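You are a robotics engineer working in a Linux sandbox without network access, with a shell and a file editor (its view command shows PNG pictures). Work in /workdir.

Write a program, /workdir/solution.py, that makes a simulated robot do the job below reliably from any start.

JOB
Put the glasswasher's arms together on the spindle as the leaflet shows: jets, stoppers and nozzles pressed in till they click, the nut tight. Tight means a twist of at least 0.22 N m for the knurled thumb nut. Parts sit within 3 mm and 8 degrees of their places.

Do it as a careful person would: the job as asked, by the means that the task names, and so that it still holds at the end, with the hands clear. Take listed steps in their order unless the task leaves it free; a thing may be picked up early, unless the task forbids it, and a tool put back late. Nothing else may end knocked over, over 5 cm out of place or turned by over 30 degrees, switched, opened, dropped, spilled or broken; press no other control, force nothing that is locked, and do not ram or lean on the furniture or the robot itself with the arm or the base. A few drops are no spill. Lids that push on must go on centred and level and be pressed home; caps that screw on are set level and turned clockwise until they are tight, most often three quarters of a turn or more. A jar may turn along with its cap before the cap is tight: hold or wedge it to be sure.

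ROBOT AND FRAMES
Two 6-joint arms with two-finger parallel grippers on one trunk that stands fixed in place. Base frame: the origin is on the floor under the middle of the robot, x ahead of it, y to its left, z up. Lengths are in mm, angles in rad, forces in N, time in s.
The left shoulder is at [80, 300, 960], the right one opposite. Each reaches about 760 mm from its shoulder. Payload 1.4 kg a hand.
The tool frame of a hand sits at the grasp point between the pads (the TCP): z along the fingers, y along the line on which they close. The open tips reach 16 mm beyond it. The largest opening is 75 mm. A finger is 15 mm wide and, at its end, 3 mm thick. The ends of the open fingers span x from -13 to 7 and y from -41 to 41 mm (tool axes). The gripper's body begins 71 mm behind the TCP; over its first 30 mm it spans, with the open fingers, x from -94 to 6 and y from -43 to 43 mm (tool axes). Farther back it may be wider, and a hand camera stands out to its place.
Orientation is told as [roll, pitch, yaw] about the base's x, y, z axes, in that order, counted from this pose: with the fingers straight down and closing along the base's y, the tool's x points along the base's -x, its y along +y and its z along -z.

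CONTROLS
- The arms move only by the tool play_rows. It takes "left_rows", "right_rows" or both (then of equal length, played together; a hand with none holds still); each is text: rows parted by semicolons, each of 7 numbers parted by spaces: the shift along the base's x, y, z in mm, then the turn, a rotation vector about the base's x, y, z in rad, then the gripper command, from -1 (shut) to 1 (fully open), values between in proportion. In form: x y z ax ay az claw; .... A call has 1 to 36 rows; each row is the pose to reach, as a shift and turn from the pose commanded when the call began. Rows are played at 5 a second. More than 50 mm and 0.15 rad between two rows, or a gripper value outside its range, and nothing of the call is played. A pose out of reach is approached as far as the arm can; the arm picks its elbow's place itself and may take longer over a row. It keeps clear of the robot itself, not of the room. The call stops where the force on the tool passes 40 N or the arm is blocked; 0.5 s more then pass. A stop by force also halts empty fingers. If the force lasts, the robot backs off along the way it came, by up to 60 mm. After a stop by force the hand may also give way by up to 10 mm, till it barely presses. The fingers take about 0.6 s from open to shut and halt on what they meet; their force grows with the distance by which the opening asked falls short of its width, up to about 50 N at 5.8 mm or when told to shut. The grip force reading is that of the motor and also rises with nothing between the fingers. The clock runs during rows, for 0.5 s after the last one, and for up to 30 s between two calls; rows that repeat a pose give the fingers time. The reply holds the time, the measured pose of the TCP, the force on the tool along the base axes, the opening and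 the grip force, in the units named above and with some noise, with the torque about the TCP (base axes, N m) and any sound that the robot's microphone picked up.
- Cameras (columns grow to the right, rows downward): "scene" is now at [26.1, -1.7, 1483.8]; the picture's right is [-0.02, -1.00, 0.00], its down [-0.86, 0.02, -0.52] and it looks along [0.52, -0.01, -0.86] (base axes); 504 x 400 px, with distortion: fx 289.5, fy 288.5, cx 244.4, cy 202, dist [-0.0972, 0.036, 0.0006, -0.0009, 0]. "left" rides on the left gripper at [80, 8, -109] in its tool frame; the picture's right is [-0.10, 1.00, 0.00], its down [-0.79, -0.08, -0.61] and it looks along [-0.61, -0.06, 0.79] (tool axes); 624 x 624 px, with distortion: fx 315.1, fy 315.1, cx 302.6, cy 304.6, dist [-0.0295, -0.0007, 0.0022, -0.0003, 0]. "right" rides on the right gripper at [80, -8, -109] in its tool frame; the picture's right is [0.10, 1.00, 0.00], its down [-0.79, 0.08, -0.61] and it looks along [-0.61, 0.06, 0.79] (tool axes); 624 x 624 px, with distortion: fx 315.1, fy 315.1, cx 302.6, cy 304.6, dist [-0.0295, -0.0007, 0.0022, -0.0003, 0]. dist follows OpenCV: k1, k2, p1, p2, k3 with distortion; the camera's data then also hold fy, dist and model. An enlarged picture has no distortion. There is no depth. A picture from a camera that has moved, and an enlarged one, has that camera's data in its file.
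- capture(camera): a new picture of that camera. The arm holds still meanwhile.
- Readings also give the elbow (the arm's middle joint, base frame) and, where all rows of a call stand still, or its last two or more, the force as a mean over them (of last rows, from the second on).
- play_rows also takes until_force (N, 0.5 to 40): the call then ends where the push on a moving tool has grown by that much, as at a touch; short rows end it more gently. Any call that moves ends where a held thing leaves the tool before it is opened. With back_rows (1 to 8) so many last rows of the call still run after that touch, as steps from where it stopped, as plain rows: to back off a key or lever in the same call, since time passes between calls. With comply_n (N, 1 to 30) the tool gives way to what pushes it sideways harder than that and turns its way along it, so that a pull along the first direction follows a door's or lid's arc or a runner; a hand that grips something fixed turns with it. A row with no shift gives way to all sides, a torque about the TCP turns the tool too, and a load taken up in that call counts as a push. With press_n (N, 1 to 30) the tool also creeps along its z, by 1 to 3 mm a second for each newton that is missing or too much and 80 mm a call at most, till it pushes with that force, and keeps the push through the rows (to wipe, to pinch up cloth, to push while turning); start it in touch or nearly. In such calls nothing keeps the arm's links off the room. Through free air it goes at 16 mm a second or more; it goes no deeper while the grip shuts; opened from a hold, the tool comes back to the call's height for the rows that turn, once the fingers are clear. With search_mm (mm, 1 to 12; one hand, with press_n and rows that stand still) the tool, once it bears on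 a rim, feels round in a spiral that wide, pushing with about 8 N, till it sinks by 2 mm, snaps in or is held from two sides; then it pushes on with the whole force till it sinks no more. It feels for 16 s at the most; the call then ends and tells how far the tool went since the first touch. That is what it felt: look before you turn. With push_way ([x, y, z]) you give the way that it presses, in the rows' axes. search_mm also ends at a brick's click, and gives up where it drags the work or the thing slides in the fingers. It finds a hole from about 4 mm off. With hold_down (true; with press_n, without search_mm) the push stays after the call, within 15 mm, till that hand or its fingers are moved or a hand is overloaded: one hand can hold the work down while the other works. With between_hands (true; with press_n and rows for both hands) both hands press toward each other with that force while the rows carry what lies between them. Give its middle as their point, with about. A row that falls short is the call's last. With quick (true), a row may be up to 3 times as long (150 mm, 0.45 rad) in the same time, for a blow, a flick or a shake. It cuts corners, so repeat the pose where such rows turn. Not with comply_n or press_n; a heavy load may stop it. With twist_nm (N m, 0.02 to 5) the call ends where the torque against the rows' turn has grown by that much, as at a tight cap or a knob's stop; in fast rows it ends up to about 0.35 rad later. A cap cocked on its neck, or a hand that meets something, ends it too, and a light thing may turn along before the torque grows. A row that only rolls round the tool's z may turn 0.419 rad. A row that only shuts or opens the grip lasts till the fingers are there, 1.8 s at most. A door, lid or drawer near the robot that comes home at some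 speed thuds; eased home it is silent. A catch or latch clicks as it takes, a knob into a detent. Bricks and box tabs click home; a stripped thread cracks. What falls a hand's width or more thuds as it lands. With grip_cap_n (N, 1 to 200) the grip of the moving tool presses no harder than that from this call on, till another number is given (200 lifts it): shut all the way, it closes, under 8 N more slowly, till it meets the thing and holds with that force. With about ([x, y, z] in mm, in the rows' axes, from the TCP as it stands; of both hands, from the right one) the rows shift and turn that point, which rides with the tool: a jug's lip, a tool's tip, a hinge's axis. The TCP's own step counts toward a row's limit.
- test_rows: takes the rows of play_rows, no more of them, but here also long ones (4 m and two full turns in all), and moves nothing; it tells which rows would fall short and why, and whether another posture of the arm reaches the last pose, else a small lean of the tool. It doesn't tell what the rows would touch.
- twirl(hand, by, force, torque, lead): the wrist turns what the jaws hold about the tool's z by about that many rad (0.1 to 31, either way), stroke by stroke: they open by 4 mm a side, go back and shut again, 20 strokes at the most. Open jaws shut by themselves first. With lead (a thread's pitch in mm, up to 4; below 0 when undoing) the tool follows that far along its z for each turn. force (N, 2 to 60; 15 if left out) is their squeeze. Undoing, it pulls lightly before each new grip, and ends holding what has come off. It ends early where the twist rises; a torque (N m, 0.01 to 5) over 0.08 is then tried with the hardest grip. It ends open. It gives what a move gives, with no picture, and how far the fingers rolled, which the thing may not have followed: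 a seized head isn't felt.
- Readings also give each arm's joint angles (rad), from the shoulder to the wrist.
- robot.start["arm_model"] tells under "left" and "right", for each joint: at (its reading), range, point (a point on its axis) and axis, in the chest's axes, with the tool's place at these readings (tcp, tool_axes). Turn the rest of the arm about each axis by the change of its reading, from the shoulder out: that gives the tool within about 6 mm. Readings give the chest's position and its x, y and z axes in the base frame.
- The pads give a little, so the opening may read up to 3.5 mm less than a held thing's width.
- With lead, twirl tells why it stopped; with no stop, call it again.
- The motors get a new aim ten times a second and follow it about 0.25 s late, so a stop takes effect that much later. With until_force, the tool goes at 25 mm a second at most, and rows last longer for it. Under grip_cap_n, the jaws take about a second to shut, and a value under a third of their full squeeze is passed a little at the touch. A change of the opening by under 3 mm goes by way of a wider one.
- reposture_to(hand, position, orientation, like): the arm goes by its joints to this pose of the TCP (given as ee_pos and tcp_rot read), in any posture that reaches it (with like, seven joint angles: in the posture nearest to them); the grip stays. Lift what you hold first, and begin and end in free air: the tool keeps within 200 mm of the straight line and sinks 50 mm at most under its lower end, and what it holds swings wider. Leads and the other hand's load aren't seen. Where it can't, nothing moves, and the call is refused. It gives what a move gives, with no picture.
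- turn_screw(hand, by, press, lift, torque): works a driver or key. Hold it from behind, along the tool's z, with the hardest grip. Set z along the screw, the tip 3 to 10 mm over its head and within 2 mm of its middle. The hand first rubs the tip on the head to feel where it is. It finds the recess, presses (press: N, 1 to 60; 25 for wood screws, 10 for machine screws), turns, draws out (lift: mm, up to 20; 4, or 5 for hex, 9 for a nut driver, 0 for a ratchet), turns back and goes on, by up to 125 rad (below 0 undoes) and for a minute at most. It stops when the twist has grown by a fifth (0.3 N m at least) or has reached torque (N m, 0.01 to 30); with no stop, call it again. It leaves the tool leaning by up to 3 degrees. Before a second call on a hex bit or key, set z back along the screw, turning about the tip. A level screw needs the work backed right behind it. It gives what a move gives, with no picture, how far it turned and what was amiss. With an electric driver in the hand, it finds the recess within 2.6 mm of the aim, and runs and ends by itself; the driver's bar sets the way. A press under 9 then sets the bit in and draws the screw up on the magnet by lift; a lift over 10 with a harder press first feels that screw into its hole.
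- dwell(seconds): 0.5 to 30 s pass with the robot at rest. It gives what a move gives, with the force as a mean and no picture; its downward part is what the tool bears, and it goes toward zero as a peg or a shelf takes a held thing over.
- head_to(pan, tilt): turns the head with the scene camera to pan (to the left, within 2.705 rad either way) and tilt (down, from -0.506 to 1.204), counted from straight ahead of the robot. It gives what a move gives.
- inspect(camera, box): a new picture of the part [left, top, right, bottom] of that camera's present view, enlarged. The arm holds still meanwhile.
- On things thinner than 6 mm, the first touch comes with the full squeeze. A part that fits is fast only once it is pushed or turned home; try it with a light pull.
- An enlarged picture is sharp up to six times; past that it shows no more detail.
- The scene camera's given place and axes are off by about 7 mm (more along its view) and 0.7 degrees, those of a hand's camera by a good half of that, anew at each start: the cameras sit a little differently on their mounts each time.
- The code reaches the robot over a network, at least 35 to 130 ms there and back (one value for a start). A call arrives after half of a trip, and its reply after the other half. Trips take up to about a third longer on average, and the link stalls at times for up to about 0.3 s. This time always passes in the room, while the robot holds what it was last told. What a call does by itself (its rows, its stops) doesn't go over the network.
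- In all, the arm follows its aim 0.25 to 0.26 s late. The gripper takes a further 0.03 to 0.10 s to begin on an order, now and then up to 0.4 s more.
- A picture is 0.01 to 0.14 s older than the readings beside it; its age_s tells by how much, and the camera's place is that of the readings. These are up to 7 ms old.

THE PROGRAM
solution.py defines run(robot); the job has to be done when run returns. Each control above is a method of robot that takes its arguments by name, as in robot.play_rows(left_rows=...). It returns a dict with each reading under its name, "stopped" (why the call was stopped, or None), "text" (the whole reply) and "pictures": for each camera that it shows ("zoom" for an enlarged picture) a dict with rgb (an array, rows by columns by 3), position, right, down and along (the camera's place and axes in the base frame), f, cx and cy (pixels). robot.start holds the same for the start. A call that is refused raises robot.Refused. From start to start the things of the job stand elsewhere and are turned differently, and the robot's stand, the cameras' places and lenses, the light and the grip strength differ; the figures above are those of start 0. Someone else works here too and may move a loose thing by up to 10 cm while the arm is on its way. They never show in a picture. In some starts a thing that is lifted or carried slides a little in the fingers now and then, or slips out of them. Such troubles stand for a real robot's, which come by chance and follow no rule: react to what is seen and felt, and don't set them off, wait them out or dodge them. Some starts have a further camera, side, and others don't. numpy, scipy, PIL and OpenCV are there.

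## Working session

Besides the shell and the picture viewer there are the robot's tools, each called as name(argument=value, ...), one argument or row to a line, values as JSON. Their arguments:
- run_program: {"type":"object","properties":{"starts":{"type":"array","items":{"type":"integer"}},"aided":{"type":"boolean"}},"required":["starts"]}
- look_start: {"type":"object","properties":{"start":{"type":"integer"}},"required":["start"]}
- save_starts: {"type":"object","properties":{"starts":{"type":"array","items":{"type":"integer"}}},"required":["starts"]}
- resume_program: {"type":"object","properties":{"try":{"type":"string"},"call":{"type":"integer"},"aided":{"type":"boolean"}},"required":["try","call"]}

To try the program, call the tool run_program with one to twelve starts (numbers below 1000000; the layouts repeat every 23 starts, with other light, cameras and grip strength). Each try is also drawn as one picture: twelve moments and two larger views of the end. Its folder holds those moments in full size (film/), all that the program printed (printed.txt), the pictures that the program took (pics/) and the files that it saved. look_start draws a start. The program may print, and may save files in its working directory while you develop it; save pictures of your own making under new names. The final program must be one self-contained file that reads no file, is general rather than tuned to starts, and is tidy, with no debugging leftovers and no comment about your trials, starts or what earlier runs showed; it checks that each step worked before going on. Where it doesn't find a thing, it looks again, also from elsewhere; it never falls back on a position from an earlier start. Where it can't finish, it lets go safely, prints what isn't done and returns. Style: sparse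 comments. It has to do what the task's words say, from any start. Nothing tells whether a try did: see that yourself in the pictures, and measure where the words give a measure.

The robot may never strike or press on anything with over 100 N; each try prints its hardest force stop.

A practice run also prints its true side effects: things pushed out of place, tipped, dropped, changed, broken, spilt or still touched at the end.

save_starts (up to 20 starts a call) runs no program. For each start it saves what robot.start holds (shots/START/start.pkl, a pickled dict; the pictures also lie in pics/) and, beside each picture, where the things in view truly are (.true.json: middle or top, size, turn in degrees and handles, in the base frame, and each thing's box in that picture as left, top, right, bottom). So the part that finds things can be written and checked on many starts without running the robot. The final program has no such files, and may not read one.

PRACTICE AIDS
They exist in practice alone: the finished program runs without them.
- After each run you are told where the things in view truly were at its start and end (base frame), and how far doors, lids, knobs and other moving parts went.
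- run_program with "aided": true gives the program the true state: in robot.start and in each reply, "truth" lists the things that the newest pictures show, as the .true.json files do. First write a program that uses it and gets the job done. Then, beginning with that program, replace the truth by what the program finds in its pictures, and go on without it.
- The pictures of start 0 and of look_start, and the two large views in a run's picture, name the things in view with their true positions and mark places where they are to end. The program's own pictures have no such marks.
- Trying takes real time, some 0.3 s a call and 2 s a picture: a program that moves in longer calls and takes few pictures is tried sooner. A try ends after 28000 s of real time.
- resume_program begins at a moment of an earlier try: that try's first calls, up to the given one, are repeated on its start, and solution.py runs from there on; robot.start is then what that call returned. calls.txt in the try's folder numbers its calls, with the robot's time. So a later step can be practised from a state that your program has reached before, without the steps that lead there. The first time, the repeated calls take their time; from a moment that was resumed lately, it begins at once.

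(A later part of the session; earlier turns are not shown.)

run_program(
  starts=[74,75,76,77,79,81,82,83,84,85,87,88],
)

```text
start 74: the program ran to its end; ended at 1374 s after 676 calls; force stops 0; side effects: none; picture: runs/044_start74/film.png
truly, at the start (base frame, mm): plastic wash arm middle [589.0, 39.0, 753.0], turned -166.0 degrees; spacer sleeve middle [642.0, 196.0, 755.0], turned 6.0 degrees; steel rinse arm middle [441.0, 142.0, 751.0], turned 179.0 degrees; bearing bush middle [377.0, 229.0, 746.0], turned -87.0 degrees; bearing bush middle [412.0, 289.0, 746.0], turned 91.0 degrees; knurled thumb nut middle [644.0, -308.0, 749.0], turned 69.0 degrees; yellow wash jet middle [600.0, -525.0, 751.0], turned -90.0 degrees; blue wash jet middle [369.0, -144.0, 751.0], turned -50.0 degrees; blue wash jet middle [479.0, -241.0, 753.0], turned 135.0 degrees; blue wash jet middle [541.0, -672.0, 751.0], turned -51.0 degrees; blue wash jet middle [603.0, -576.0, 751.0], turned -6.0 degrees; yellow wash jet middle [282.0, -316.0, 751.0], turned 115.0 degrees; end stopper middle [553.0, -282.0, 749.0], turned 163.0 degrees; end stopper middle [431.0, -279.0, 749.0], turned -60.0 degrees; red rinse nozzle middle [599.0, -441.0, 751.0], turned -180.0 degrees; red rinse nozzle middle [420.0, -675.0, 751.0], turned -124.0 degrees
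truly, at the end (base frame, mm): plastic wash arm middle [494.0, -201.0, 785.0], turned -90.0 degrees; spacer sleeve middle [496.0, -200.0, 809.0], turned -24.0 degrees; steel rinse arm middle [496.0, -200.0, 836.0], turned -180.0 degrees; bearing bush middle [495.0, -200.0, 766.0], turned -127.0 degrees; bearing bush middle [496.0, -200.0, 848.0], turned 47.0 degrees; knurled thumb nut middle [495.0, -200.0, 863.0], turned 42.0 degrees; yellow wash jet middle [494.0, -85.0, 801.0], turned -30.0 degrees; blue wash jet middle [494.0, -151.0, 801.0], turned -49.0 degrees; blue wash jet middle [494.0, -251.0, 801.0], turned -159.0 degrees; blue wash jet middle [494.0, -118.0, 801.0], turned 23.0 degrees; blue wash jet middle [494.0, -284.0, 801.0], turned 23.0 degrees; yellow wash jet middle [494.0, -317.0, 801.0], turned 114.0 degrees; end stopper middle [494.0, -350.0, 800.0], turned 164.0 degrees; end stopper middle [494.0, -52.0, 800.0], turned -15.0 degrees; red rinse nozzle middle [556.0, -200.0, 851.0], turned -180.0 degrees; red rinse nozzle middle [436.0, -200.0, 851.0], turned -63.0 degrees

start 75: the program ran to its end; ended at 1552 s after 751 calls; force stops 0; side effects: none; picture: runs/044_start75/film.png
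truly, at the start (base frame, mm): plastic wash arm middle [599.0, 205.0, 753.0], turned 6.0 degrees; spacer sleeve middle [591.0, 341.0, 755.0], turned 5.0 degrees; steel rinse arm middle [627.0, 284.0, 751.0], turned 3.0 degrees; bearing bush middle [455.0, 323.0, 746.0], turned -4.0 degrees; bearing bush middle [368.0, 421.0, 746.0], turned -156.0 degrees; knurled thumb nut middle [419.0, 76.0, 749.0], turned -110.0 degrees; yellow wash jet middle [501.0, -508.0, 751.0], turned -62.0 degrees; blue wash jet middle [442.0, -505.0, 751.0], turned -45.0 degrees; blue wash jet middle [469.0, -67.0, 756.0], turned -179.0 degrees; blue wash jet middle [375.0, -377.0, 751.0], turned -31.0 degrees; blue wash jet middle [416.0, -426.0, 751.0], turned 127.0 degrees; yellow wash jet middle [484.0, -122.0, 751.0], turned -64.0 degrees; end stopper middle [335.0, -170.0, 749.0], turned -16.0 degrees; end stopper middle [454.0, -184.0, 749.0], turned -159.0 degrees; red rinse nozzle middle [368.0, -442.0, 751.0], turned -40.0 degrees; red rinse nozzle middle [529.0, -91.0, 756.0], turned 88.0 degrees
truly, at the end (base frame, mm): plastic wash arm middle [545.0, -51.0, 785.0], turned -90.0 degrees; spacer sleeve middle [545.0, -50.0, 809.0], turned -23.0 degrees; steel rinse arm middle [546.0, -50.0, 836.0], turned 0.0 degrees; bearing bush middle [545.0, -50.0, 766.0], turned -65.0 degrees; bearing bush middle [546.0, -50.0, 848.0], turned 159.0 degrees; knurled thumb nut middle [545.0, -50.0, 863.0], turned -146.0 degrees; yellow wash jet middle [545.0, -167.0, 801.0], turned -17.0 degrees; blue wash jet middle [545.0, -134.0, 801.0], turned 1.0 degrees; blue wash jet middle [545.0, -101.0, 801.0], turned -58.0 degrees; blue wash jet middle [544.0, -1.0, 801.0], turned -1.0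 degrees; blue wash jet middle [544.0, 32.0, 801.0], turned 171.0 degrees; yellow wash jet middle [544.0, 65.0, 801.0], turned -64.0 degrees; end stopper middle [544.0, 98.0, 800.0], turned 14.0 degrees; end stopper middle [545.0, -200.0, 800.0], turned -158.0 degrees; red rinse nozzle middle [486.0, -50.0, 851.0], turned 19.0 degrees; red rinse nozzle middle [660.0, -51.0, 851.0], turned 76.0 degrees

start 76: the program ran to its end; ended at 1743 s after 859 calls; force stops 0; side effects: none; picture: runs/044_start76/film.png
truly, at the start (base frame, mm): plastic wash arm middle [525.0, 235.0, 753.0], turned 0.0 degrees; spacer sleeve middle [411.0, 160.0, 755.0], turned 46.0 degrees; steel rinse arm middle [482.0, 312.0, 751.0], turned 175.0 degrees; bearing bush middle [373.0, 92.0, 746.0], turned -35.0 degrees; knurled thumb nut middle [443.0, -75.0, 749.0], turned -59.0 degrees; yellow wash jet middle [526.0, -464.0, 751.0], turned 50.0 degrees; blue wash jet middle [345.0, -140.0, 751.0], turned 117.0 degrees; blue wash jet middle [650.0, -345.0, 751.0], turned 73.0 degrees; blue wash jet middle [421.0, -19.0, 751.0], turned 156.0 degrees; yellow wash jet middle [603.0, -303.0, 751.0], turned 135.0 degrees; end stopper middle [423.0, -448.0, 749.0], turned -121.0 degrees; end stopper middle [549.0, -162.0, 749.0], turned 12.0 degrees; red rinse nozzle middle [458.0, -122.0, 751.0], turned 91.0 degrees; red rinse nozzle middle [376.0, -216.0, 751.0], turned -158.0 degrees; red rinse nozzle middle [429.0, -172.0, 751.0], turned 126.0 degrees; red rinse nozzle middle [343.0, -285.0, 751.0], turned 49.0 degrees
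truly, at the end (base frame, mm): plastic wash arm middle [544.0, 0.0, 785.0], turned -90.0 degrees; spacer sleeve middle [545.0, -1.0, 809.0], turned 31.0 degrees; steel rinse arm middle [545.0, 0.0, 836.0], turned 180.0 degrees; bearing bush middle [545.0, 0.0, 766.0], turned -48.0 degrees; bearing bush middle [546.0, 0.0, 848.0], turned -21.0 degrees; knurled thumb nut middle [545.0, 0.0, 863.0], turned -74.0 degrees; yellow wash jet middle [544.0, -116.0, 801.0], turned 80.0 degrees; blue wash jet middle [544.0, -50.0, 801.0], turned 117.0 degrees; blue wash jet middle [544.0, -83.0, 801.0], turned 114.0 degrees; blue wash jet middle [544.0, 83.0, 801.0], turned 118.0 degrees; blue wash jet middle [544.0, 50.0, 801.0], turned 110.0 degrees; yellow wash jet middle [544.0, 116.0, 801.0], turned -149.0 degrees; end stopper middle [544.0, 149.0, 800.0], turned -61.0 degrees; end stopper middle [544.0, -149.0, 800.0], turned -49.0 degrees; red rinse nozzle middle [660.0, -1.0, 851.0], turned 77.0 degrees; red rinse nozzle middle [485.0, 0.0, 851.0], turned -172.0 degrees

start 77: the program ran to its end; ended at 1507 s after 691 calls; force stops 1, the hardest at 40 N; side effects: none; picture: runs/044_start77/film.png
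truly, at the start (base frame, mm): plastic wash arm middle [539.0, 242.0, 753.0], turned 13.0 degrees; spacer sleeve middle [421.0, 377.0, 755.0], turned -22.0 degrees; steel rinse arm middle [670.0, 464.0, 751.0], turned -123.0 degrees; bearing bush middle [482.0, 455.0, 746.0], turned 16.0 degrees; bearing bush middle [537.0, 359.0, 746.0], turned -11.0 degrees; knurled thumb nut middle [462.0, -26.0, 749.0], turned 177.0 degrees; yellow wash jet middle [403.0, -151.0, 751.0], turned 174.0 degrees; blue wash jet middle [419.0, -110.0, 751.0], turned -64.0 degrees; blue wash jet middle [547.0, -422.0, 751.0], turned 4.0 degrees; blue wash jet middle [365.0, -95.0, 751.0], turned -99.0 degrees; end stopper middle [408.0, -54.0, 749.0], turned 48.0 degrees; end stopper middle [651.0, -333.0, 749.0], turned 77.0 degrees; red rinse nozzle middle [394.0, -283.0, 751.0], turned 177.0 degrees; red rinse nozzle middle [364.0, -26.0, 751.0], turned -56.0 degrees; red rinse nozzle middle [362.0, -324.0, 751.0], turned 18.0 degrees; red rinse nozzle middle [546.0, -126.0, 751.0], turned 173.0 degrees
truly, at the end (base frame, mm): plastic wash arm middle [545.0, 50.0, 785.0], turned -90.0 degrees; spacer sleeve middle [546.0, 50.0, 809.0], turned -68.0 degrees; steel rinse arm middle [544.0, 49.0, 836.0], turned -180.0 degrees; bearing bush middle [546.0, 50.0, 766.0], turned -30.0 degrees; bearing bush middle [545.0, 49.0, 848.0], turned -42.0 degrees; knurled thumb nut middle [545.0, 50.0, 872.0], turned 121.0 degrees; yellow wash jet middle [545.0, -66.0, 801.0], turned 174.0 degrees; blue wash jet middle [545.0, 100.0, 801.0], turned -48.0 degrees; blue wash jet middle [545.0, 0.0, 801.0], turned 48.0 degrees; blue wash jet middle [545.0, 133.0, 801.0], turned -69.0 degrees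; blue wash jet middle [545.0, -33.0, 801.0], turned -100.0 degrees; yellow wash jet middle [545.0, 166.0, 801.0], turned 22.0 degrees; end stopper middle [546.0, -99.0, 800.0], turned 33.0 degrees; end stopper middle [544.0, 199.0, 800.0], turned 150.0 degrees; red rinse nozzle middle [394.0, -283.0, 751.0], turned 177.0 degrees; red rinse nozzle middle [364.0, -26.0, 751.0], turned -56.0 degrees

start 79: the program ran to its end; ended at 1540 s after 789 calls; force stops 0; side effects: none; picture: runs/044_start79/film.png
truly, at the start (base frame, mm): plastic wash arm middle [513.0, 252.0, 753.0], turned -2.0 degrees; spacer sleeve middle [396.0, 413.0, 755.0], turned -163.0 degrees; steel rinse arm middle [498.0, 327.0, 751.0], turned 2.0 degrees; bearing bush middle [639.0, 116.0, 746.0], turned -90.0 degrees; bearing bush middle [450.0, 443.0, 746.0], turned -109.0 degrees; knurled thumb nut middle [365.0, 10.0, 749.0], turned 112.0 degrees; yellow wash jet middle [662.0, -327.0, 751.0], turned 28.0 degrees; blue wash jet middle [599.0, -206.0, 751.0], turned -60.0 degrees; blue wash jet middle [477.0, -197.0, 751.0], turned -108.0 degrees; blue wash jet middle [459.0, -69.0, 751.0], turned 167.0 degrees; blue wash jet middle [591.0, -435.0, 751.0], turned 44.0 degrees; yellow wash jet middle [363.0, -134.0, 751.0], turned -3.0 degrees; end stopper middle [405.0, -468.0, 749.0], turned -85.0 degrees; end stopper middle [395.0, -410.0, 749.0], turned -139.0 degrees; red rinse nozzle middle [493.0, 59.0, 751.0], turned -66.0 degrees; red rinse nozzle middle [535.0, 33.0, 756.0], turned -65.0 degrees
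truly, at the end (base frame, mm): plastic wash arm middle [545.0, 0.0, 785.0], turned -90.0 degrees; spacer sleeve middle [545.0, 0.0, 809.0], turned 152.0 degrees; steel rinse arm middle [544.0, 0.0, 836.0], turned 0.0 degrees; bearing bush middle [545.0, 0.0, 848.0], turned -106.0 degrees; bearing bush middle [545.0, 0.0, 766.0], turned -154.0 degrees; knurled thumb nut middle [545.0, 0.0, 863.0], turned 91.0 degrees; yellow wash jet middle [545.0, 116.0, 801.0], turned 57.0 degrees; blue wash jet middle [544.0, -83.0, 801.0], turned -88.0 degrees; blue wash jet middle [545.0, 50.0, 801.0], turned -93.0 degrees; blue wash jet middle [545.0, -50.0, 801.0], turned 168.0 degrees; blue wash jet middle [545.0, 83.0, 801.0], turned 162.0 degrees; yellow wash jet middle [544.0, -116.0, 801.0], turned -18.0 degrees; end stopper middle [545.0, 149.0, 800.0], turned -10.0 degrees; end stopper middle [544.0, -149.0, 800.0], turned -109.0 degrees; red rinse nozzle middle [604.0, -1.0, 851.0], turned -97.0 degrees; red rinse nozzle middle [484.0, 0.0, 851.0], turned -18.0 degrees

start 81: the program ran to its end; ended at 1565 s after 788 calls; force stops 0; side effects: none; picture: runs/044_start81/film.png
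truly, at the start (base frame, mm): plastic wash arm middle [552.0, 214.0, 753.0], turned 172.0 degrees; spacer sleeve middle [475.0, 453.0, 755.0], turned 80.0 degrees; steel rinse arm middle [558.0, 308.0, 751.0], turned -1.0 degrees; bearing bush middle [537.0, 414.0, 746.0], turned 56.0 degrees; bearing bush middle [607.0, 103.0, 746.0], turned -69.0 degrees; knurled thumb nut middle [629.0, -148.0, 749.0], turned -62.0 degrees; yellow wash jet middle [625.0, -54.0, 751.0], turned 78.0 degrees; blue wash jet middle [374.0, 36.0, 751.0], turned -49.0 degrees; blue wash jet middle [364.0, -370.0, 751.0], turned 19.0 degrees; blue wash jet middle [459.0, -443.0, 751.0], turned -11.0 degrees; blue wash jet middle [340.0, 1.0, 751.0], turned -22.0 degrees; yellow wash jet middle [545.0, 85.0, 756.0], turned -92.0 degrees; end stopper middle [330.0, -208.0, 749.0], turned -124.0 degrees; end stopper middle [627.0, -234.0, 749.0], turned 149.0 degrees; red rinse nozzle middle [674.0, -270.0, 751.0], turned 57.0 degrees; red rinse nozzle middle [495.0, -157.0, 751.0], turned -91.0 degrees
truly, at the end (base frame, mm): plastic wash arm middle [545.0, -1.0, 785.0], turned 90.0 degrees; spacer sleeve middle [546.0, 0.0, 809.0], turned 36.0 degrees; steel rinse arm middle [545.0, 0.0, 836.0], turned 0.0 degrees; bearing bush middle [546.0, 0.0, 848.0], turned 12.0 degrees; bearing bush middle [545.0, -1.0, 766.0], turned -84.0 degrees; knurled thumb nut middle [545.0, 0.0, 863.0], turned -62.0 degrees; yellow wash jet middle [544.0, 115.0, 801.0], turned 106.0 degrees; blue wash jet middle [545.0, -84.0, 801.0], turned -63.0 degrees; blue wash jet middle [545.0, -51.0, 801.0], turned 65.0 degrees; blue wash jet middle [544.0, 82.0, 801.0], turned 50.0 degrees; blue wash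 jet middle [544.0, 49.0, 801.0], turned -7.0 degrees; yellow wash jet middle [545.0, -117.0, 801.0], turned -122.0 degrees; end stopper middle [545.0, -150.0, 800.0], turned -123.0 degrees; end stopper middle [544.0, 148.0, 800.0], turned -166.0 degrees; red rinse nozzle middle [604.0, 0.0, 852.0], turned 56.0 degrees; red rinse nozzle middle [485.0, 0.0, 851.0], turned -105.0 degrees

start 82: the program ran to its end; ended at 1493 s after 735 calls; force stops 0; side effects: none; picture: runs/044_start82/film.png
truly, at the start (base frame, mm): plastic wash arm middle [525.0, 155.0, 753.0], turned -165.0 degrees; spacer sleeve middle [422.0, 268.0, 755.0], turned 17.0 degrees; steel rinse arm middle [656.0, 272.0, 751.0], turned -8.0 degrees; bearing bush middle [411.0, 426.0, 746.0], turned 98.0 degrees; bearing bush middle [380.0, 352.0, 746.0], turned -80.0 degrees; knurled thumb nut middle [396.0, -137.0, 749.0], turned 102.0 degrees; yellow wash jet middle [619.0, -117.0, 751.0], turned 108.0 degrees; blue wash jet middle [414.0, -230.0, 751.0], turned 121.0 degrees; blue wash jet middle [462.0, -300.0, 763.0], turned -87.0 degrees; blue wash jet middle [671.0, -284.0, 751.0], turned -106.0 degrees; blue wash jet middle [561.0, -535.0, 751.0], turned 84.0 degrees; yellow wash jet middle [665.0, -79.0, 751.0], turned 178.0 degrees; end stopper middle [560.0, -493.0, 749.0], turned 65.0 degrees; end stopper middle [602.0, -161.0, 749.0], turned -75.0 degrees; red rinse nozzle middle [332.0, -131.0, 751.0], turned -154.0 degrees; red rinse nozzle middle [510.0, -93.0, 751.0], turned 135.0 degrees
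truly, at the end (base frame, mm): plastic wash arm middle [545.0, -50.0, 785.0], turned -90.0 degrees; spacer sleeve middle [545.0, -50.0, 809.0], turned -13.0 degrees; steel rinse arm middle [544.0, -50.0, 836.0], turned 0.0 degrees; bearing bush middle [545.0, -50.0, 766.0], turned 19.0 degrees; bearing bush middle [546.0, -50.0, 848.0], turned -125.0 degrees; knurled thumb nut middle [545.0, -50.0, 863.0], turned 89.0 degrees; yellow wash jet middle [544.0, 66.0, 801.0], turned 137.0 degrees; blue wash jet middle [545.0, 0.0, 801.0], turned 121.0 degrees; blue wash jet middle [545.0, -133.0, 801.0], turned -76.0 degrees; blue wash jet middle [545.0, -100.0, 801.0], turned 144.0 degrees; yellow wash jet middle [546.0, -166.0, 801.0], turned 134.0 degrees; end stopper middle [544.0, 98.0, 800.0], turned -174.0 degrees; end stopper middle [546.0, -199.0, 800.0], turned -74.0 degrees; red rinse nozzle middle [484.0, -51.0, 852.0], turned 176.0 degrees; red rinse nozzle middle [659.0, -49.0, 851.0], turned 105.0 degrees; red rinse nozzle middle [604.0, -50.0, 851.0], turned -150.0 degrees

start 83: the program ran to its end; ended at 1550 s after 768 calls; force stops 0; side effects: none; picture: runs/044_start83/film.png
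truly, at the start (base frame, mm): plastic wash arm middle [493.0, 145.0, 753.0], turned -160.0 degrees; spacer sleeve middle [703.0, 340.0, 755.0], turned -145.0 degrees; steel rinse arm middle [472.0, 280.0, 751.0], turned 6.0 degrees; bearing bush middle [646.0, 411.0, 746.0], turned -5.0 degrees; bearing bush middle [490.0, 415.0, 746.0], turned 149.0 degrees; knurled thumb nut middle [363.0, -143.0, 749.0], turned -84.0 degrees; yellow wash jet middle [326.0, -188.0, 751.0], turned 107.0 degrees; blue wash jet middle [626.0, -422.0, 751.0], turned 69.0 degrees; blue wash jet middle [512.0, -52.0, 756.0], turned 4.0 degrees; blue wash jet middle [433.0, -500.0, 751.0], turned 156.0 degrees; blue wash jet middle [547.0, -80.0, 756.0], turned -63.0 degrees; yellow wash jet middle [427.0, -109.0, 751.0], turned -93.0 degrees; end stopper middle [334.0, -285.0, 749.0], turned -26.0 degrees; end stopper middle [551.0, -132.0, 754.0], turned -37.0 degrees; red rinse nozzle middle [515.0, -494.0, 751.0], turned -134.0 degrees; red rinse nozzle middle [669.0, -154.0, 751.0], turned 109.0 degrees
truly, at the end (base frame, mm): plastic wash arm middle [545.0, -50.0, 785.0], turned -90.0 degrees; spacer sleeve middle [545.0, -51.0, 809.0], turned -176.0 degrees; steel rinse arm middle [545.0, -50.0, 836.0], turned 0.0 degrees; bearing bush middle [546.0, -50.0, 848.0], turned -50.0 degrees; bearing bush middle [545.0, -50.0, 766.0], turned 74.0 degrees; knurled thumb nut middle [545.0, -50.0, 863.0], turned -103.0 degrees; yellow wash jet middle [545.0, -166.0, 801.0], turned 92.0 degrees; blue wash jet middle [545.0, -133.0, 801.0], turned 54.0 degrees; blue wash jet middle [545.0, -100.0, 801.0], turned -158.0 degrees; blue wash jet middle [544.0, 0.0, 801.0], turned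 -95.0 degrees; yellow wash jet middle [544.0, 66.0, 801.0], turned -78.0 degrees; end stopper middle [545.0, -199.0, 800.0], turned -10.0 degrees; end stopper middle [544.0, 99.0, 800.0], turned 9.0 degrees; red rinse nozzle middle [605.0, -50.0, 851.0], turned -105.0 degrees; red rinse nozzle middle [429.0, -49.0, 852.0], turned 64.0 degrees; red rinse nozzle middle [659.0, -51.0, 851.0], turned -31.0 degrees

start 84: the program ran to its end; ended at 1746 s after 846 calls; force stops 0; side effects: none; picture: runs/044_start84/film.png
truly, at the start (base frame, mm): plastic wash arm middle [527.0, 254.0, 753.0], turned -6.0 degrees; spacer sleeve middle [471.0, 491.0, 755.0], turned -122.0 degrees; steel rinse arm middle [523.0, 358.0, 751.0], turned 0.0 degrees; bearing bush middle [438.0, 116.0, 746.0], turned -148.0 degrees; bearing bush middle [620.0, 417.0, 746.0], turned 81.0 degrees; knurled thumb nut middle [657.0, -40.0, 749.0], turned 51.0 degrees; yellow wash jet middle [529.0, -115.0, 748.0], turned -176.0 degrees; blue wash jet middle [606.0, -76.0, 751.0], turned 130.0 degrees; blue wash jet middle [447.0, -124.0, 751.0], turned -161.0 degrees; blue wash jet middle [622.0, -341.0, 751.0], turned -132.0 degrees; blue wash jet middle [519.0, 120.0, 753.0], turned 19.0 degrees; yellow wash jet middle [383.0, -197.0, 751.0], turned 80.0 degrees; end stopper middle [576.0, -403.0, 749.0], turned -64.0 degrees; end stopper middle [371.0, -308.0, 749.0], turned -27.0 degrees; red rinse nozzle middle [648.0, 105.0, 751.0], turned 89.0 degrees; red rinse nozzle middle [497.0, -102.0, 751.0], turned -110.0 degrees
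truly, at the end (base frame, mm): plastic wash arm middle [545.0, 49.0, 785.0], turned -90.0 degrees; spacer sleeve middle [545.0, 50.0, 809.0], turned 175.0 degrees; steel rinse arm middle [546.0, 49.0, 836.0], turned 0.0 degrees; bearing bush middle [545.0, 50.0, 848.0], turned -103.0 degrees; bearing bush middle [546.0, 50.0, 766.0], turned 30.0 degrees; knurled thumb nut middle [545.0, 50.0, 863.0], turned 60.0 degrees; yellow wash jet middle [545.0, 165.0, 801.0], turned -22.0 degrees; blue wash jet middle [545.0, -34.0, 801.0], turned 161.0 degrees; blue wash jet middle [545.0, -1.0, 801.0], turned -129.0 degrees; blue wash jet middle [545.0, 99.0, 801.0], turned -120.0 degrees; blue wash jet middle [545.0, 132.0, 801.0], turned 75.0 degrees; yellow wash jet middle [545.0, -67.0, 801.0], turned 96.0 degrees; end stopper middle [544.0, 198.0, 800.0], turned 28.0 degrees; end stopper middle [545.0, -100.0, 800.0], turned -11.0 degrees; red rinse nozzle middle [661.0, 50.0, 851.0], turned 59.0 degrees; red rinse nozzle middle [606.0, 49.0, 852.0], turned -126.0 degrees

start 85: the program ran to its end; ended at 1905 s after 868 calls; force stops 1, the hardest at 40 N; side effects: none; picture: runs/044_start85/film.png
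truly, at the start (base frame, mm): plastic wash arm middle [539.0, 77.0, 753.0], turned 19.0 degrees; spacer sleeve middle [633.0, 375.0, 755.0], turned 92.0 degrees; steel rinse arm middle [590.0, 216.0, 751.0], turned -1.0 degrees; bearing bush middle [487.0, -38.0, 746.0], turned 151.0 degrees; bearing bush middle [366.0, 217.0, 746.0], turned -38.0 degrees; knurled thumb nut middle [369.0, -236.0, 749.0], turned 87.0 degrees; yellow wash jet middle [507.0, -561.0, 751.0], turned -135.0 degrees; blue wash jet middle [464.0, -158.0, 751.0], turned -48.0 degrees; blue wash jet middle [547.0, -157.0, 756.0], turned -109.0 degrees; blue wash jet middle [620.0, -571.0, 751.0], turned 95.0 degrees; blue wash jet middle [501.0, -119.0, 756.0], turned 12.0 degrees; yellow wash jet middle [390.0, -101.0, 751.0], turned 47.0 degrees; end stopper middle [505.0, -190.0, 749.0], turned 66.0 degrees; end stopper middle [360.0, -411.0, 749.0], turned 178.0 degrees; red rinse nozzle middle [585.0, -91.0, 756.0], turned 35.0 degrees; red rinse nozzle middle [588.0, -288.0, 751.0], turned 148.0 degrees
truly, at the end (base frame, mm): plastic wash arm middle [545.0, -100.0, 785.0], turned 90.0 degrees; spacer sleeve middle [545.0, -101.0, 809.0], turned 48.0 degrees; steel rinse arm middle [545.0, -100.0, 836.0], turned 0.0 degrees; bearing bush middle [545.0, -100.0, 848.0], turned 92.0 degrees; bearing bush middle [545.0, -101.0, 766.0], turned -55.0 degrees; knurled thumb nut middle [545.0, -100.0, 863.0], turned 85.0 degrees; yellow wash jet middle [545.0, -216.0, 801.0], turned -90.0 degrees; blue wash jet middle [545.0, -50.0, 801.0], turned -48.0 degrees; blue wash jet middle [545.0, -150.0, 801.0], turned -51.0 degrees; blue wash jet middle [545.0, -183.0, 801.0], turned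 140.0 degrees; blue wash jet middle [545.0, -17.0, 801.0], turned -30.0 degrees; yellow wash jet middle [545.0, 16.0, 801.0], turned 62.0 degrees; end stopper middle [545.0, 49.0, 800.0], turned 80.0 degrees; end stopper middle [545.0, -249.0, 800.0], turned -166.0 degrees; red rinse nozzle middle [659.0, -101.0, 852.0], turned -120.0 degrees; red rinse nozzle middle [485.0, -100.0, 851.0], turned 178.0 degrees

start 87: the program ran to its end; ended at 1861 s after 886 calls; force stops 0; side effects: none; picture: runs/044_start87/film.png
truly, at the start (base frame, mm): plastic wash arm middle [383.0, -3.0, 753.0], turned -93.0 degrees; spacer sleeve middle [613.0, 365.0, 755.0], turned 142.0 degrees; steel rinse arm middle [717.0, 218.0, 751.0], turned 177.0 degrees; bearing bush middle [472.0, 153.0, 746.0], turned 151.0 degrees; bearing bush middle [466.0, 452.0, 746.0], turned -45.0 degrees; knurled thumb nut middle [488.0, -246.0, 749.0], turned 148.0 degrees; yellow wash jet middle [503.0, -46.0, 756.0], turned -32.0 degrees; blue wash jet middle [360.0, -218.0, 751.0], turned -17.0 degrees; blue wash jet middle [421.0, -531.0, 751.0], turned 145.0 degrees; blue wash jet middle [607.0, -202.0, 751.0], turned -21.0 degrees; blue wash jet middle [343.0, -345.0, 751.0], turned -84.0 degrees; yellow wash jet middle [688.0, -429.0, 748.0], turned -101.0 degrees; end stopper middle [369.0, -437.0, 749.0], turned 2.0 degrees; end stopper middle [624.0, -163.0, 749.0], turned 143.0 degrees; red rinse nozzle middle [546.0, -168.0, 756.0], turned -37.0 degrees; red rinse nozzle middle [401.0, -232.0, 751.0], turned -49.0 degrees
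truly, at the end (base frame, mm): plastic wash arm middle [545.0, -51.0, 785.0], turned -90.0 degrees; spacer sleeve middle [545.0, -50.0, 809.0], turned 111.0 degrees; steel rinse arm middle [545.0, -51.0, 836.0], turned 180.0 degrees; bearing bush middle [545.0, -50.0, 766.0], turned 142.0 degrees; bearing bush middle [545.0, -51.0, 848.0], turned -90.0 degrees; knurled thumb nut middle [545.0, -50.0, 863.0], turned 161.0 degrees; yellow wash jet middle [545.0, -167.0, 801.0], turned -64.0 degrees; blue wash jet middle [545.0, -1.0, 801.0], turned -17.0 degrees; blue wash jet middle [545.0, -101.0, 801.0], turned -155.0 degrees; blue wash jet middle [544.0, 32.0, 801.0], turned -6.0 degrees; blue wash jet middle [545.0, -134.0, 801.0], turned -55.0 degrees; yellow wash jet middle [544.0, 65.0, 801.0], turned -16.0 degrees; end stopper middle [545.0, -200.0, 800.0], turned 48.0 degrees; end stopper middle [544.0, 98.0, 800.0], turned 156.0 degrees; red rinse nozzle middle [660.0, -51.0, 851.0], turned 174.0 degrees; red rinse nozzle middle [605.0, -51.0, 851.0], turned -64.0 degrees

start 88: the program ran to its end; ended at 1711 s after 820 calls; force stops 0; side effects: none; picture: runs/044_start88/film.png
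truly, at the start (base frame, mm): plastic wash arm middle [524.0, 182.0, 753.0], turned -6.0 degrees; spacer sleeve middle [697.0, 389.0, 755.0], turned -51.0 degrees; steel rinse arm middle [508.0, 257.0, 751.0], turned 0.0 degrees; bearing bush middle [442.0, 87.0, 746.0], turned -144.0 degrees; bearing bush middle [393.0, 319.0, 746.0], turned 127.0 degrees; knurled thumb nut middle [638.0, -212.0, 749.0], turned -90.0 degrees; yellow wash jet middle [391.0, -446.0, 751.0], turned -30.0 degrees; blue wash jet middle [341.0, -90.0, 751.0], turned 99.0 degrees; blue wash jet middle [642.0, -268.0, 751.0], turned 79.0 degrees; blue wash jet middle [547.0, -140.0, 756.0], turned -14.0 degrees; blue wash jet middle [393.0, -27.0, 751.0], turned -91.0 degrees; yellow wash jet middle [612.0, -404.0, 751.0], turned -110.0 degrees; end stopper middle [401.0, -394.0, 749.0], turned -105.0 degrees; end stopper middle [406.0, -241.0, 749.0], turned -10.0 degrees; red rinse nozzle middle [412.0, -299.0, 751.0], turned 70.0 degrees; red rinse nozzle middle [638.0, -457.0, 751.0], turned 36.0 degrees
truly, at the end (base frame, mm): plastic wash arm middle [545.0, -51.0, 785.0], turned -90.0 degrees; spacer sleeve middle [545.0, -50.0, 809.0], turned -95.0 degrees; steel rinse arm middle [545.0, -49.0, 836.0], turned 0.0 degrees; bearing bush middle [545.0, -50.0, 766.0], turned -152.0 degrees; bearing bush middle [546.0, -50.0, 848.0], turned 97.0 degrees; knurled thumb nut middle [545.0, -50.0, 863.0], turned -91.0 degrees; yellow wash jet middle [545.0, -167.0, 801.0], turned 15.0 degrees; blue wash jet middle [545.0, -134.0, 801.0], turned 85.0 degrees; blue wash jet middle [545.0, -101.0, 801.0], turned 2.0 degrees; yellow wash jet middle [545.0, 65.0, 801.0], turned -79.0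 degrees; end stopper middle [545.0, -200.0, 800.0], turned -75.0 degrees; end stopper middle [545.0, 98.0, 800.0], turned 20.0 degrees; red rinse nozzle middle [485.0, -49.0, 851.0], turned 101.0 degrees; red rinse nozzle middle [605.0, -49.0, 851.0], turned 51.0 degrees; red rinse nozzle middle [430.0, -49.0, 851.0], turned 0.0 degrees; red rinse nozzle middle [660.0, -49.0, 851.0], turned -88.0 degrees
```

```bash
cd /workdir; for s in 74 75 76 77 79 81 82 83 84 85 87 88; do echo "== $s: $(grep -aE 'END|STOP' runs/044_start$s/log.txt | tr '\n' ' ')"; grep -aE '!! trouble|stopped|thud|stray' runs/044_start$s/log.txt | cut -c1-210; done
```

```text
== 74: [676 t1374 c110] END left 0 [] wall 28.85 MB 237 
== 75: [751 t1552 c146] END left 0 [] wall 31.82 MB 229 
[107 t230 c42] !! trouble Missing(<<run_path>.Thing object at 0x7fa301ab2000>) ~~~~~~~~~^^^^^^^
[744 t1539 c145]   reply play_rows {'stopped': 'stopped in row 9 (right hand): the arm was blocked; the commanded pose is now the measured one', 'heard': 'snap', 'stopped in row 9 (right hand)': 'the arm was bl
== 76: [859 t1743 c122] END left 0 [] wall 36.08 MB 228 
[852 t1729 c122]   reply play_rows {'stopped': 'stopped in row 10 (right hand): the arm was blocked; the commanded pose is now the measured one', 'heard': 'snap', 'stopped in row 10 (right hand)': 'the arm was 
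== 77: [690 t1493 c284] STOP Hopeless('nut: too many tries') [691 t1507 c284] END left 5 ['nut'] wall 28.56 MB 227 
[214 t427 c45]   reply play_rows {'stopped': 'stopped in row 9 (right hand): the arm was blocked; the commanded pose is now the measured one', 'stopped in row 9 (right hand)': 'the arm was blocked; the commande
[303 t590 c62] !! trouble Missing(<<run_path>.Thing object at 0x7f758af3f770>) ~~~~~~~~~^^^^^^^
[503 t973 c85] !! trouble Trouble('the nut does not take the thread') ~~~~~~~~~~~~~~^^^^^^^^^^^^
[506 t980 c85]   reply play_rows {'stopped': 'stopped in row 11 (left hand): the force on the tool passed its limit at 40 N (the readings are from after the stop); the commanded pose is now the measured one', '
[506 t980 c85] !! trouble Trouble('stopped on the way') ~~~~~~~~~~~^^^^^^^^^^^^^^^^^^^^^^^^^^^^^^^^^^^^^^^^^
[506 t980 c85] !! recover Trouble stopped on the way
[511 t988 c85]   reply play_rows {'stopped': 'stopped in row 6 (left hand): the held thing left the tool; the commanded pose is now the measured one', 'stopped in row 6 (left hand)': 'the held thing left the to
[511 t988 c85] !! trouble Missing(<<run_path>.Thing object at 0x7f758a0bb070>) stopped = self.send(aims[1:] + aims[-1:] * rest, **options)
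[548 t1070 c102] !! trouble Missing(<<run_path>.Thing object at 0x7f7589e235b0>) ~~~~~~~~~^^^^^^^
[578 t1134 c118] !! trouble Missing(<<run_path>.Thing object at 0x7f7589e210f0>) ~~~~~~~~~^^^^^^^
[601 t1200 c143] !! trouble Missing(<<run_path>.Thing object at 0x7f7589e21160>) ~~~~~~~~~^^^^^^^
[627 t1272 c162] !! trouble Missing(<<run_path>.Thing object at 0x7f7589e22970>) ~~~~~~~~~^^^^^^^
[652 t1329 c170] !! trouble Trouble('it lies otherwise') tool = grasp.updated(5)
[657 t1368 c213] !! trouble Missing(<<run_path>.Thing object at 0x7f7589e23d20>) ~~~~~~~~~^^^^^^^
[680 t1428 c232] !! trouble Trouble('it lies otherwise') tool = grasp.updated(7)
[685 t1457 c257] !! trouble Trouble('it lies otherwise') tool = grasp.updated(7)
[690 t1493 c284] !! trouble Trouble('it lies otherwise') tool = grasp.updated(7)
== 79: [789 t1540 c102] END left 0 [] wall 31.91 MB 228 
[327 t630 c66]   reply play_rows {'stopped': 'stopped in row 9 (right hand): the arm was blocked; the commanded pose is now the measured one', 'stopped in row 9 (right hand)': 'the arm was blocked; the commande
[782 t1527 c101]   reply play_rows {'stopped': 'stopped in row 9 (left hand): the arm was blocked; the commanded pose is now the measured one', 'heard': 'snap', 'stopped in row 9 (left hand)': 'the arm was bloc
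== 81: [788 t1565 c113] END left 0 [] wall 31.67 MB 229 
[273 t530 c60]   reply play_rows {'stopped': 'stopped in row 9 (right hand): the arm was blocked; the commanded pose is now the measured one', 'stopped in row 9 (right hand)': 'the arm was blocked; the commande
[276 t536 c60]   reply play_rows {'stopped': 'stopped in row 18 (right hand): the arm was blocked; the commanded pose is now the measured one', 'stopped in row 18 (right hand)': 'the arm was blocked; the comman
[343 t655 c68]   reply play_rows {'stopped': 'stopped in row 9 (right hand): the arm was blocked (hand on something outside); the commanded pose is now the measured one', 'stopped in row 9 (right hand)': 'the a
[781 t1552 c112]   reply play_rows {'stopped': 'stopped in row 9 (right hand): the arm was blocked; the commanded pose is now the measured one', 'heard': 'snap', 'stopped in row 9 (right hand)': 'the arm was bl
== 82: [735 t1493 c92] END left 0 [] wall 30.70 MB 236 
[728 t1480 c92]   reply play_rows {'stopped': 'stopped in row 10 (right hand): the arm was blocked; the commanded pose is now the measured one', 'heard': 'snap', 'stopped in row 10 (right hand)': 'the arm was b
== 83: [768 t1550 c114] END left 0 [] wall 32.65 MB 236 
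== 84: [846 t1746 c179] END left 0 [] wall 36.41 MB 229 
[192 t399 c57]   reply play_rows {'stopped': 'stopped in row 9 (right hand): the arm was blocked; the commanded pose is now the measured one', 'stopped in row 9 (right hand)': 'the arm was blocked; the commande
[195 t405 c57]   reply play_rows {'stopped': 'stopped in row 17 (right hand): the arm was blocked; the commanded pose is now the measured one', 'stopped in row 17 (right hand)': 'the arm was blocked; the comman
[339 t705 c124] !! trouble Trouble('it lies otherwise') tool = grasp.updated(5)
[820 t1699 c178]   reply play_rows {'stopped': 'stopped in row 10 (left hand): the arm was blocked; the commanded pose is now the measured one', 'stopped in row 10 (left hand)': 'the arm was blocked; the comman
[839 t1733 c179]   reply play_rows {'stopped': 'stopped in row 9 (left hand): the arm was blocked; the commanded pose is now the measured one', 'heard': 'snap', 'stopped in row 9 (left hand)': 'the arm was bloc
== 85: [868 t1905 c236] END left 0 [] wall 39.31 MB 257 
[120 t265 c48] !! trouble Trouble('no way to put it down') ~~~~~~~~~~^^^^^^^^^^^^
[260 t563 c94] !! trouble Missing(<<run_path>.Thing object at 0x7f1902e86650>) ~~~~~~~~~^^^^^^^
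[355 t766 c118] !! trouble Trouble('no way to put it down') ~~~~~~~~~~^^^^^^^^^^^^
[360 t777 c119] !! trouble Missing(<<run_path>.Thing object at 0x7f1902934bb0>) ~~~~~~~~~~~~~~~~^^^^^^
[856 t1880 c235]   reply play_rows {'stopped': 'stopped in row 5 (right hand): the force on the tool passed its limit at 40 N (the readings are from after the stop); the commanded pose is now the measured one',
== 87: [886 t1861 c185] END left 0 [] wall 37.74 MB 227 
[62 t138 c30] !! trouble Missing(<<run_path>.Thing object at 0x7f8d2f4b6570>) ~~~~~~~~~^^^^^^^
[119 t261 c45] !! trouble Trouble('no way to put it down') ~~~~~~~~~~^^^^^^^^^^^^
[821 t1720 c163] !! trouble Trouble('no way to put it down') ~~~~~~~~~~^^^^^^^^^^^^
[879 t1847 c185]   reply play_rows {'stopped': 'stopped in row 9 (right hand): the arm was blocked; the commanded pose is now the measured one', 'heard': 'snap', 'stopped in row 9 (right hand)': 'the arm was bl
== 88: [820 t1711 c157] END left 0 [] wall 35.83 MB 230 
[731 t1512 c119] !! trouble Trouble('no way to put it down') ~~~~~~~~~~^^^^^^^^^^^^
[813 t1698 c157]   reply play_rows {'stopped': 'stopped in row 9 (right hand): the arm was blocked; the commanded pose is now the measured one', 'heard': 'snap', 'stopped in row 9 (right hand)': 'the arm was bl
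```

```bash
cd /workdir && n=$(grep -an "== fit nut" runs/044_start77/log.txt | head -1 | cut -d: -f1); tail -n +$n runs/044_start77/log.txt | grep -av "line_up\|  stage" | cut -c1-190 | head -90
```

```text
[478 t926 c83] == fit nut [543.78  40.35 853.5 ] 0.84
[478 t926 c83] grip left nut@[460.  -34.9 740.6] yaw-0.0 tilt0.0 T[453.9 -33.3 764.1] h-15 l30 open 49.60 lift [ 0.  0. 40.] False
[481 t932 c84] measure nut@[460.  -34.9 740.6] yaw-0.0 tilt0.0 0.81 [-0.9   1.25 -0.  ] [-0.04 -0.3  -0.  ] True 500
[483 t935 c84] measure nut@[459.1 -33.7 740.6] yaw0.0 tilt0.3 0.83 [-0.44 -0.46  0.34] [-0.04 -0.15 -0.  ] True 494
[489 t948 c84]   at grasp [-0.59  0.81 -0.52] [-0.11  0.28 -0.03]
[490 t948 c84] measure nut@[458.7 -34.2 740.9] yaw0.0 tilt0.5 0.85 [ 0.12 -0.07  0.54] [-0.08 -0.17 -0.  ] True 456
[491 t949 c84]   closed 33.70 59.60 width 35.60
[493 t952 c84] hold nut 0.85 [0.24 0.49 0.15] [ 0.02 -0.34  0.05]
[493 t952 c84] carry T[537.6  43.3 876.1] h-30 l29 drop 0.00
[495 t957 c84] hold nut 0.85 [ 0.21  0.24 -0.11] [-0.04  0.03  0.  ]
[496 t960 c84]   lower 30.50 [ 1.24 -0.79 32.55] [-0.02 -0.4   0.16] F [-0.68  0.41 -0.08]
[497 t962 c84]   lower 23.50 [ 2.5  -1.46 27.88] [-0.21 -0.75  0.17] F [ 4.58 -2.34  0.54]
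[498 t962 c85] hold nut 0.84 [0.11 0.11 0.26] [ 0.   -0.07 -0.01]
[498 t962 c85] aim 0.98 [0.81 0.24 0.39]
[500 t966 c85]   swung 0 0 [-0.38 -0.45  1.09] F [-0.3 -0.6  0.5]
[501 t968 c85]   pushed nudge [-0.59  0.28 -5.67] F [ 5.36 -3.57  0.86]
[501 t968 c85]   entered nut left T[536.4  44.  887.2] h-30 l29 0 0 push [-0.59  0.28 -5.67]
[503 t973 c85]   twist -42.86 [-0.67  0.41 -5.33] F [-1.68 -0.14 -2.1 ]
[503 t973 c85] !! trouble Trouble('the nut does not take the thread') ~~~~~~~~~~~~~~^^^^^^^^^^^^
[503 t973 c85] !! recover Trouble the nut does not take the thread
[505 t977 c85] carry T[367.9 180.9 762.5] h-15 l29 drop 0.00
[506 t980 c85]   reply play_rows {'stopped': 'stopped in row 11 (left hand): the force on the tool passed its limit at 40 N (the readings are from after the stop); the commanded pose is now 
[506 t980 c85] !! trouble Trouble('stopped on the way') ~~~~~~~~~~~^^^^^^^^^^^^^^^^^^^^^^^^^^^^^^^^^^^^^^^^^
[506 t980 c85] !! recover Trouble stopped on the way
[510 t986 c85] carry T[367.9 180.9 762.5] h-15 l29 drop 0.00
[511 t988 c85]   reply play_rows {'stopped': 'stopped in row 6 (left hand): the held thing left the tool; the commanded pose is now the measured one', 'stopped in row 6 (left hand)': 'the he
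[511 t988 c85] !! trouble Missing(<<run_path>.Thing object at 0x7f758a0bb070>) stopped = self.send(aims[1:] + aims[-1:] * rest, **options)
[511 t988 c85] !! recover Missing nut@[511.1  71.2 894.7] yaw-59.0 tilt23.5
[537 t1033 c87] review nut@[350.1 466.3 757.4] yaw-7.4 tilt90.1 0.56 lacking []
[537 t1033 c90] relay nut@[350.1 466.3 757.4] yaw-7.4 tilt90.1 T[375. 180. 740.] h-0 l-180 3.85
[537 t1033 c90] grip left nut@[350.1 466.3 757.4] yaw-7.4 tilt90.1 T[329.5 467.1 766. ] h-2 l52 open 49.60 lift [ 0.  0. 40.] False
[540 t1044 c92]   other 0.30 0.30
[540 t1044 c96] measure nut@[350.1 466.3 757.4] yaw-7.4 tilt90.1 0.30 [ 0.02 -0.04 -0.17] [-0.07  0.64  0.11] True 578
[546 t1063 c96]   at grasp [0.26 0.34 0.22] [ 0.14  0.05 -0.17]
[547 t1063 c98]   other 0.44 0.55
[547 t1063 c102] measure nut@[350.2 466.3 757.2] yaw-169.3 tilt89.5 0.44 [ 0.15 -0.07  0.04] [-0.02 -0.37 -0.17] True 580
[548 t1070 c102]   closed 0.00 44.60 width 35.60
[548 t1070 c102] !! trouble Missing(<<run_path>.Thing object at 0x7f7589e235b0>) ~~~~~~~~~^^^^^^^
[548 t1070 c102] !! recover Missing nut@[350.3 466.2 757.3] yaw-137.6 tilt89.9
[572 t1116 c103] review nut@[ 680.2 -330.6  757.6] yaw-61.0 tilt90.1 0.60 lacking []
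[572 t1116 c110] relay nut@[ 680.2 -330.6  757.6] yaw-61.0 tilt90.1 T[381.9 174.2 757.8] h140 l90 4.93
[572 t1116 c110] grip right nut@[ 680.2 -330.6  757.6] yaw-61.0 tilt90.1 T[ 670.7 -324.8  767.9] h23 l38 open 32.00 lift [ 0.  0. 40.] False
[578 t1134 c110]   other 0.39 0.32
[578 t1134 c117] measure nut@[ 680.2 -330.6  757.6] yaw-61.0 tilt90.1 0.39 [-5.6   3.65  1.52] [ -2.43   0.08 -26.23] False 146
[578 t1134 c118] !! trouble Missing(<<run_path>.Thing object at 0x7f7589e210f0>) ~~~~~~~~~^^^^^^^
[578 t1134 c118] !! recover Missing nut@[ 680.2 -330.6  757.6] yaw-61.0 tilt90.1
[595 t1170 c121] review nut@[490.  140.5 758.4] yaw-0.0 tilt180.0 0.52 lacking []
[595 t1170 c136] relay nut@[490.  140.5 758.4] yaw-0.0 tilt180.0 T[381.9 185.8 757.8] h-140 l90 5.50
[595 t1170 c136] grip left nut@[490.  140.5 758.4] yaw-0.0 tilt180.0 T[483.1 142.3 758.3] h-15 l45 open 49.60 lift [ 0.  0. 40.] False
[601 t1200 c137]   other 0.33 0.33
[601 t1200 c143] measure nut@[490.  140.5 758.4] yaw-0.0 tilt180.0 0.33 [ 0.06 -0.01  0.1 ] [0.03 0.01 0.  ] False 165
[601 t1200 c143] !! trouble Missing(<<run_path>.Thing object at 0x7f7589e21160>) ~~~~~~~~~^^^^^^^
[601 t1200 c143] !! recover Missing nut@[490.  140.5 758.4] yaw-0.0 tilt180.0
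[624 t1252 c147] review nut@[330.6 566.7 758. ] yaw42.9 tilt89.9 0.55 lacking []
[624 t1252 c158] relay nut@[330.6 566.7 758. ] yaw42.9 tilt89.9 T[384.  180.  757.8] h180 l90 4.82
[624 t1252 c158] grip left nut@[330.6 566.7 758. ] yaw42.9 tilt89.9 T[338.8 570.6 769.1] h121 l-12 open 32.00 lift [ 0.  0. 40.] False
[627 t1272 c158]   other 0.29 0.40
[627 t1272 c162] measure nut@[330.6 566.7 758. ] yaw42.9 tilt89.9 0.29 [ 4.87 -2.67  0.31] [-0.87 -0.16 51.42] False 143
[627 t1272 c162] !! trouble Missing(<<run_path>.Thing object at 0x7f7589e22970>) ~~~~~~~~~^^^^^^^
[627 t1272 c162] !! recover Missing nut@[330.6 566.7 758. ] yaw42.9 tilt89.9
[644 t1309 c163] review nut@[ 561.5 -371.9  759.4] yaw-0.0 tilt3.5 0.58 lacking []
[644 t1309 c163] == fit nut [543.78  40.35 853.5 ] 1.22
[644 t1309 c163] grip right nut@[ 561.5 -371.9  759.4] yaw-0.0 tilt3.5 T[ 554.5 -372.7  782.4] h-0 l38 open 49.60 lift [ 0.  0. 40.] False
[650 t1321 c164]   other 0.32 0.27
[650 t1321 c169] measure nut@[ 561.5 -371.9  759.4] yaw-0.0 tilt3.5 0.32 [-1.73  0.05  1.18] [-4.72 10.72  0.  ] True 471
[652 t1329 c170]   other 0.52 0.47
[652 t1329 c170] measure nut@[ 559.8 -371.8  760.6] yaw-0.4 tilt10.6 0.52 [-5.64 -0.67 -6.22] [ 1.77 20.76  0.  ] True 424
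[652 t1329 c170] !! trouble Trouble('it lies otherwise') tool = grasp.updated(5)
[652 t1329 c170] !! recover Trouble it lies otherwise
[654 t1334 c171] relay nut@[ 554.2 -372.5  754.4] yaw0.2 tilt31.3 None None
[654 t1334 c208] relay nut@[ 554.2 -372.5  754.4] yaw0.2 tilt31.3 T[ 420. -105.  740.] h-0 l-180 2.04
[654 t1334 c208] grip right nut@[ 554.2 -372.5  754.4] yaw0.2 tilt31.3 T[ 557.4 -374.6  775.7] h-0 l12 open 49.60 lift [ 0.  0. 40.] False
[657 t1368 c208]   other 0.29 0.54
[657 t1368 c213] measure nut@[ 554.2 -372.5  754.4] yaw0.2 tilt31.3 0.29 [ 1.6 -2.1  4.1] [2.33 4.59 0.  ] False 429
[657 t1368 c213] !! trouble Missing(<<run_path>.Thing object at 0x7f7589e23d20>) ~~~~~~~~~^^^^^^^
[657 t1368 c213] !! recover Missing nut@[ 554.2 -372.5  754.4] yaw0.2 tilt31.3
[674 t1404 c215] review nut@[492.3  60.  763.1] yaw-40.7 tilt90.4 0.50 lacking []
[674 t1404 c216] relay nut@[492.3  60.  763.1] yaw-40.7 tilt90.4 None None
[674 t1404 c226] relay nut@[492.3  60.  763.1] yaw-40.7 tilt90.4 T[375. 180. 740.] h-0 l-180 8.13
[674 t1404 c226] grip left nut@[492.3  60.  763.1] yaw-40.7 tilt90.4 T[480.9  74.3 771.3] h-52 l52 open 41.60 lift [-6.97 14.69 36.12] True
[680 t1428 c227]   other 0.51 0.43
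[680 t1428 c232] measure nut@[492.3  60.  763.1] yaw-40.7 tilt90.4 0.51 [3.02 9.66 0.27] [-1.91  5.39 61.43] True 578
[680 t1428 c232] !! trouble Trouble('it lies otherwise') tool = grasp.updated(7)
[680 t1428 c232] !! recover Trouble it lies otherwise
[682 t1438 c233] relay nut@[495.4  69.7 763.4] yaw-127.8 tilt85.5 None None
[682 t1438 c248] relay nut@[495.4  69.7 763.4] yaw-127.8 tilt85.5 T[384.  180.  757.8] h180 l90 9.22
[682 t1438 c248] grip left nut@[495.4  69.7 763.4] yaw-127.8 tilt85.5 T[486.6  73.9 772.7] h-67 l49 open 32.00 lift [ 0.  0. 40.] False
[685 t1457 c249]   other 0.36 0.51
[685 t1457 c257] measure nut@[495.4  69.7 763.4] yaw-127.8 tilt85.5 0.36 [ 0.62 -0.54 -1.78] [ -0.16  -0.09 -29.47] True 149
[685 t1457 c257] !! trouble Trouble('it lies otherwise') tool = grasp.updated(7)
```

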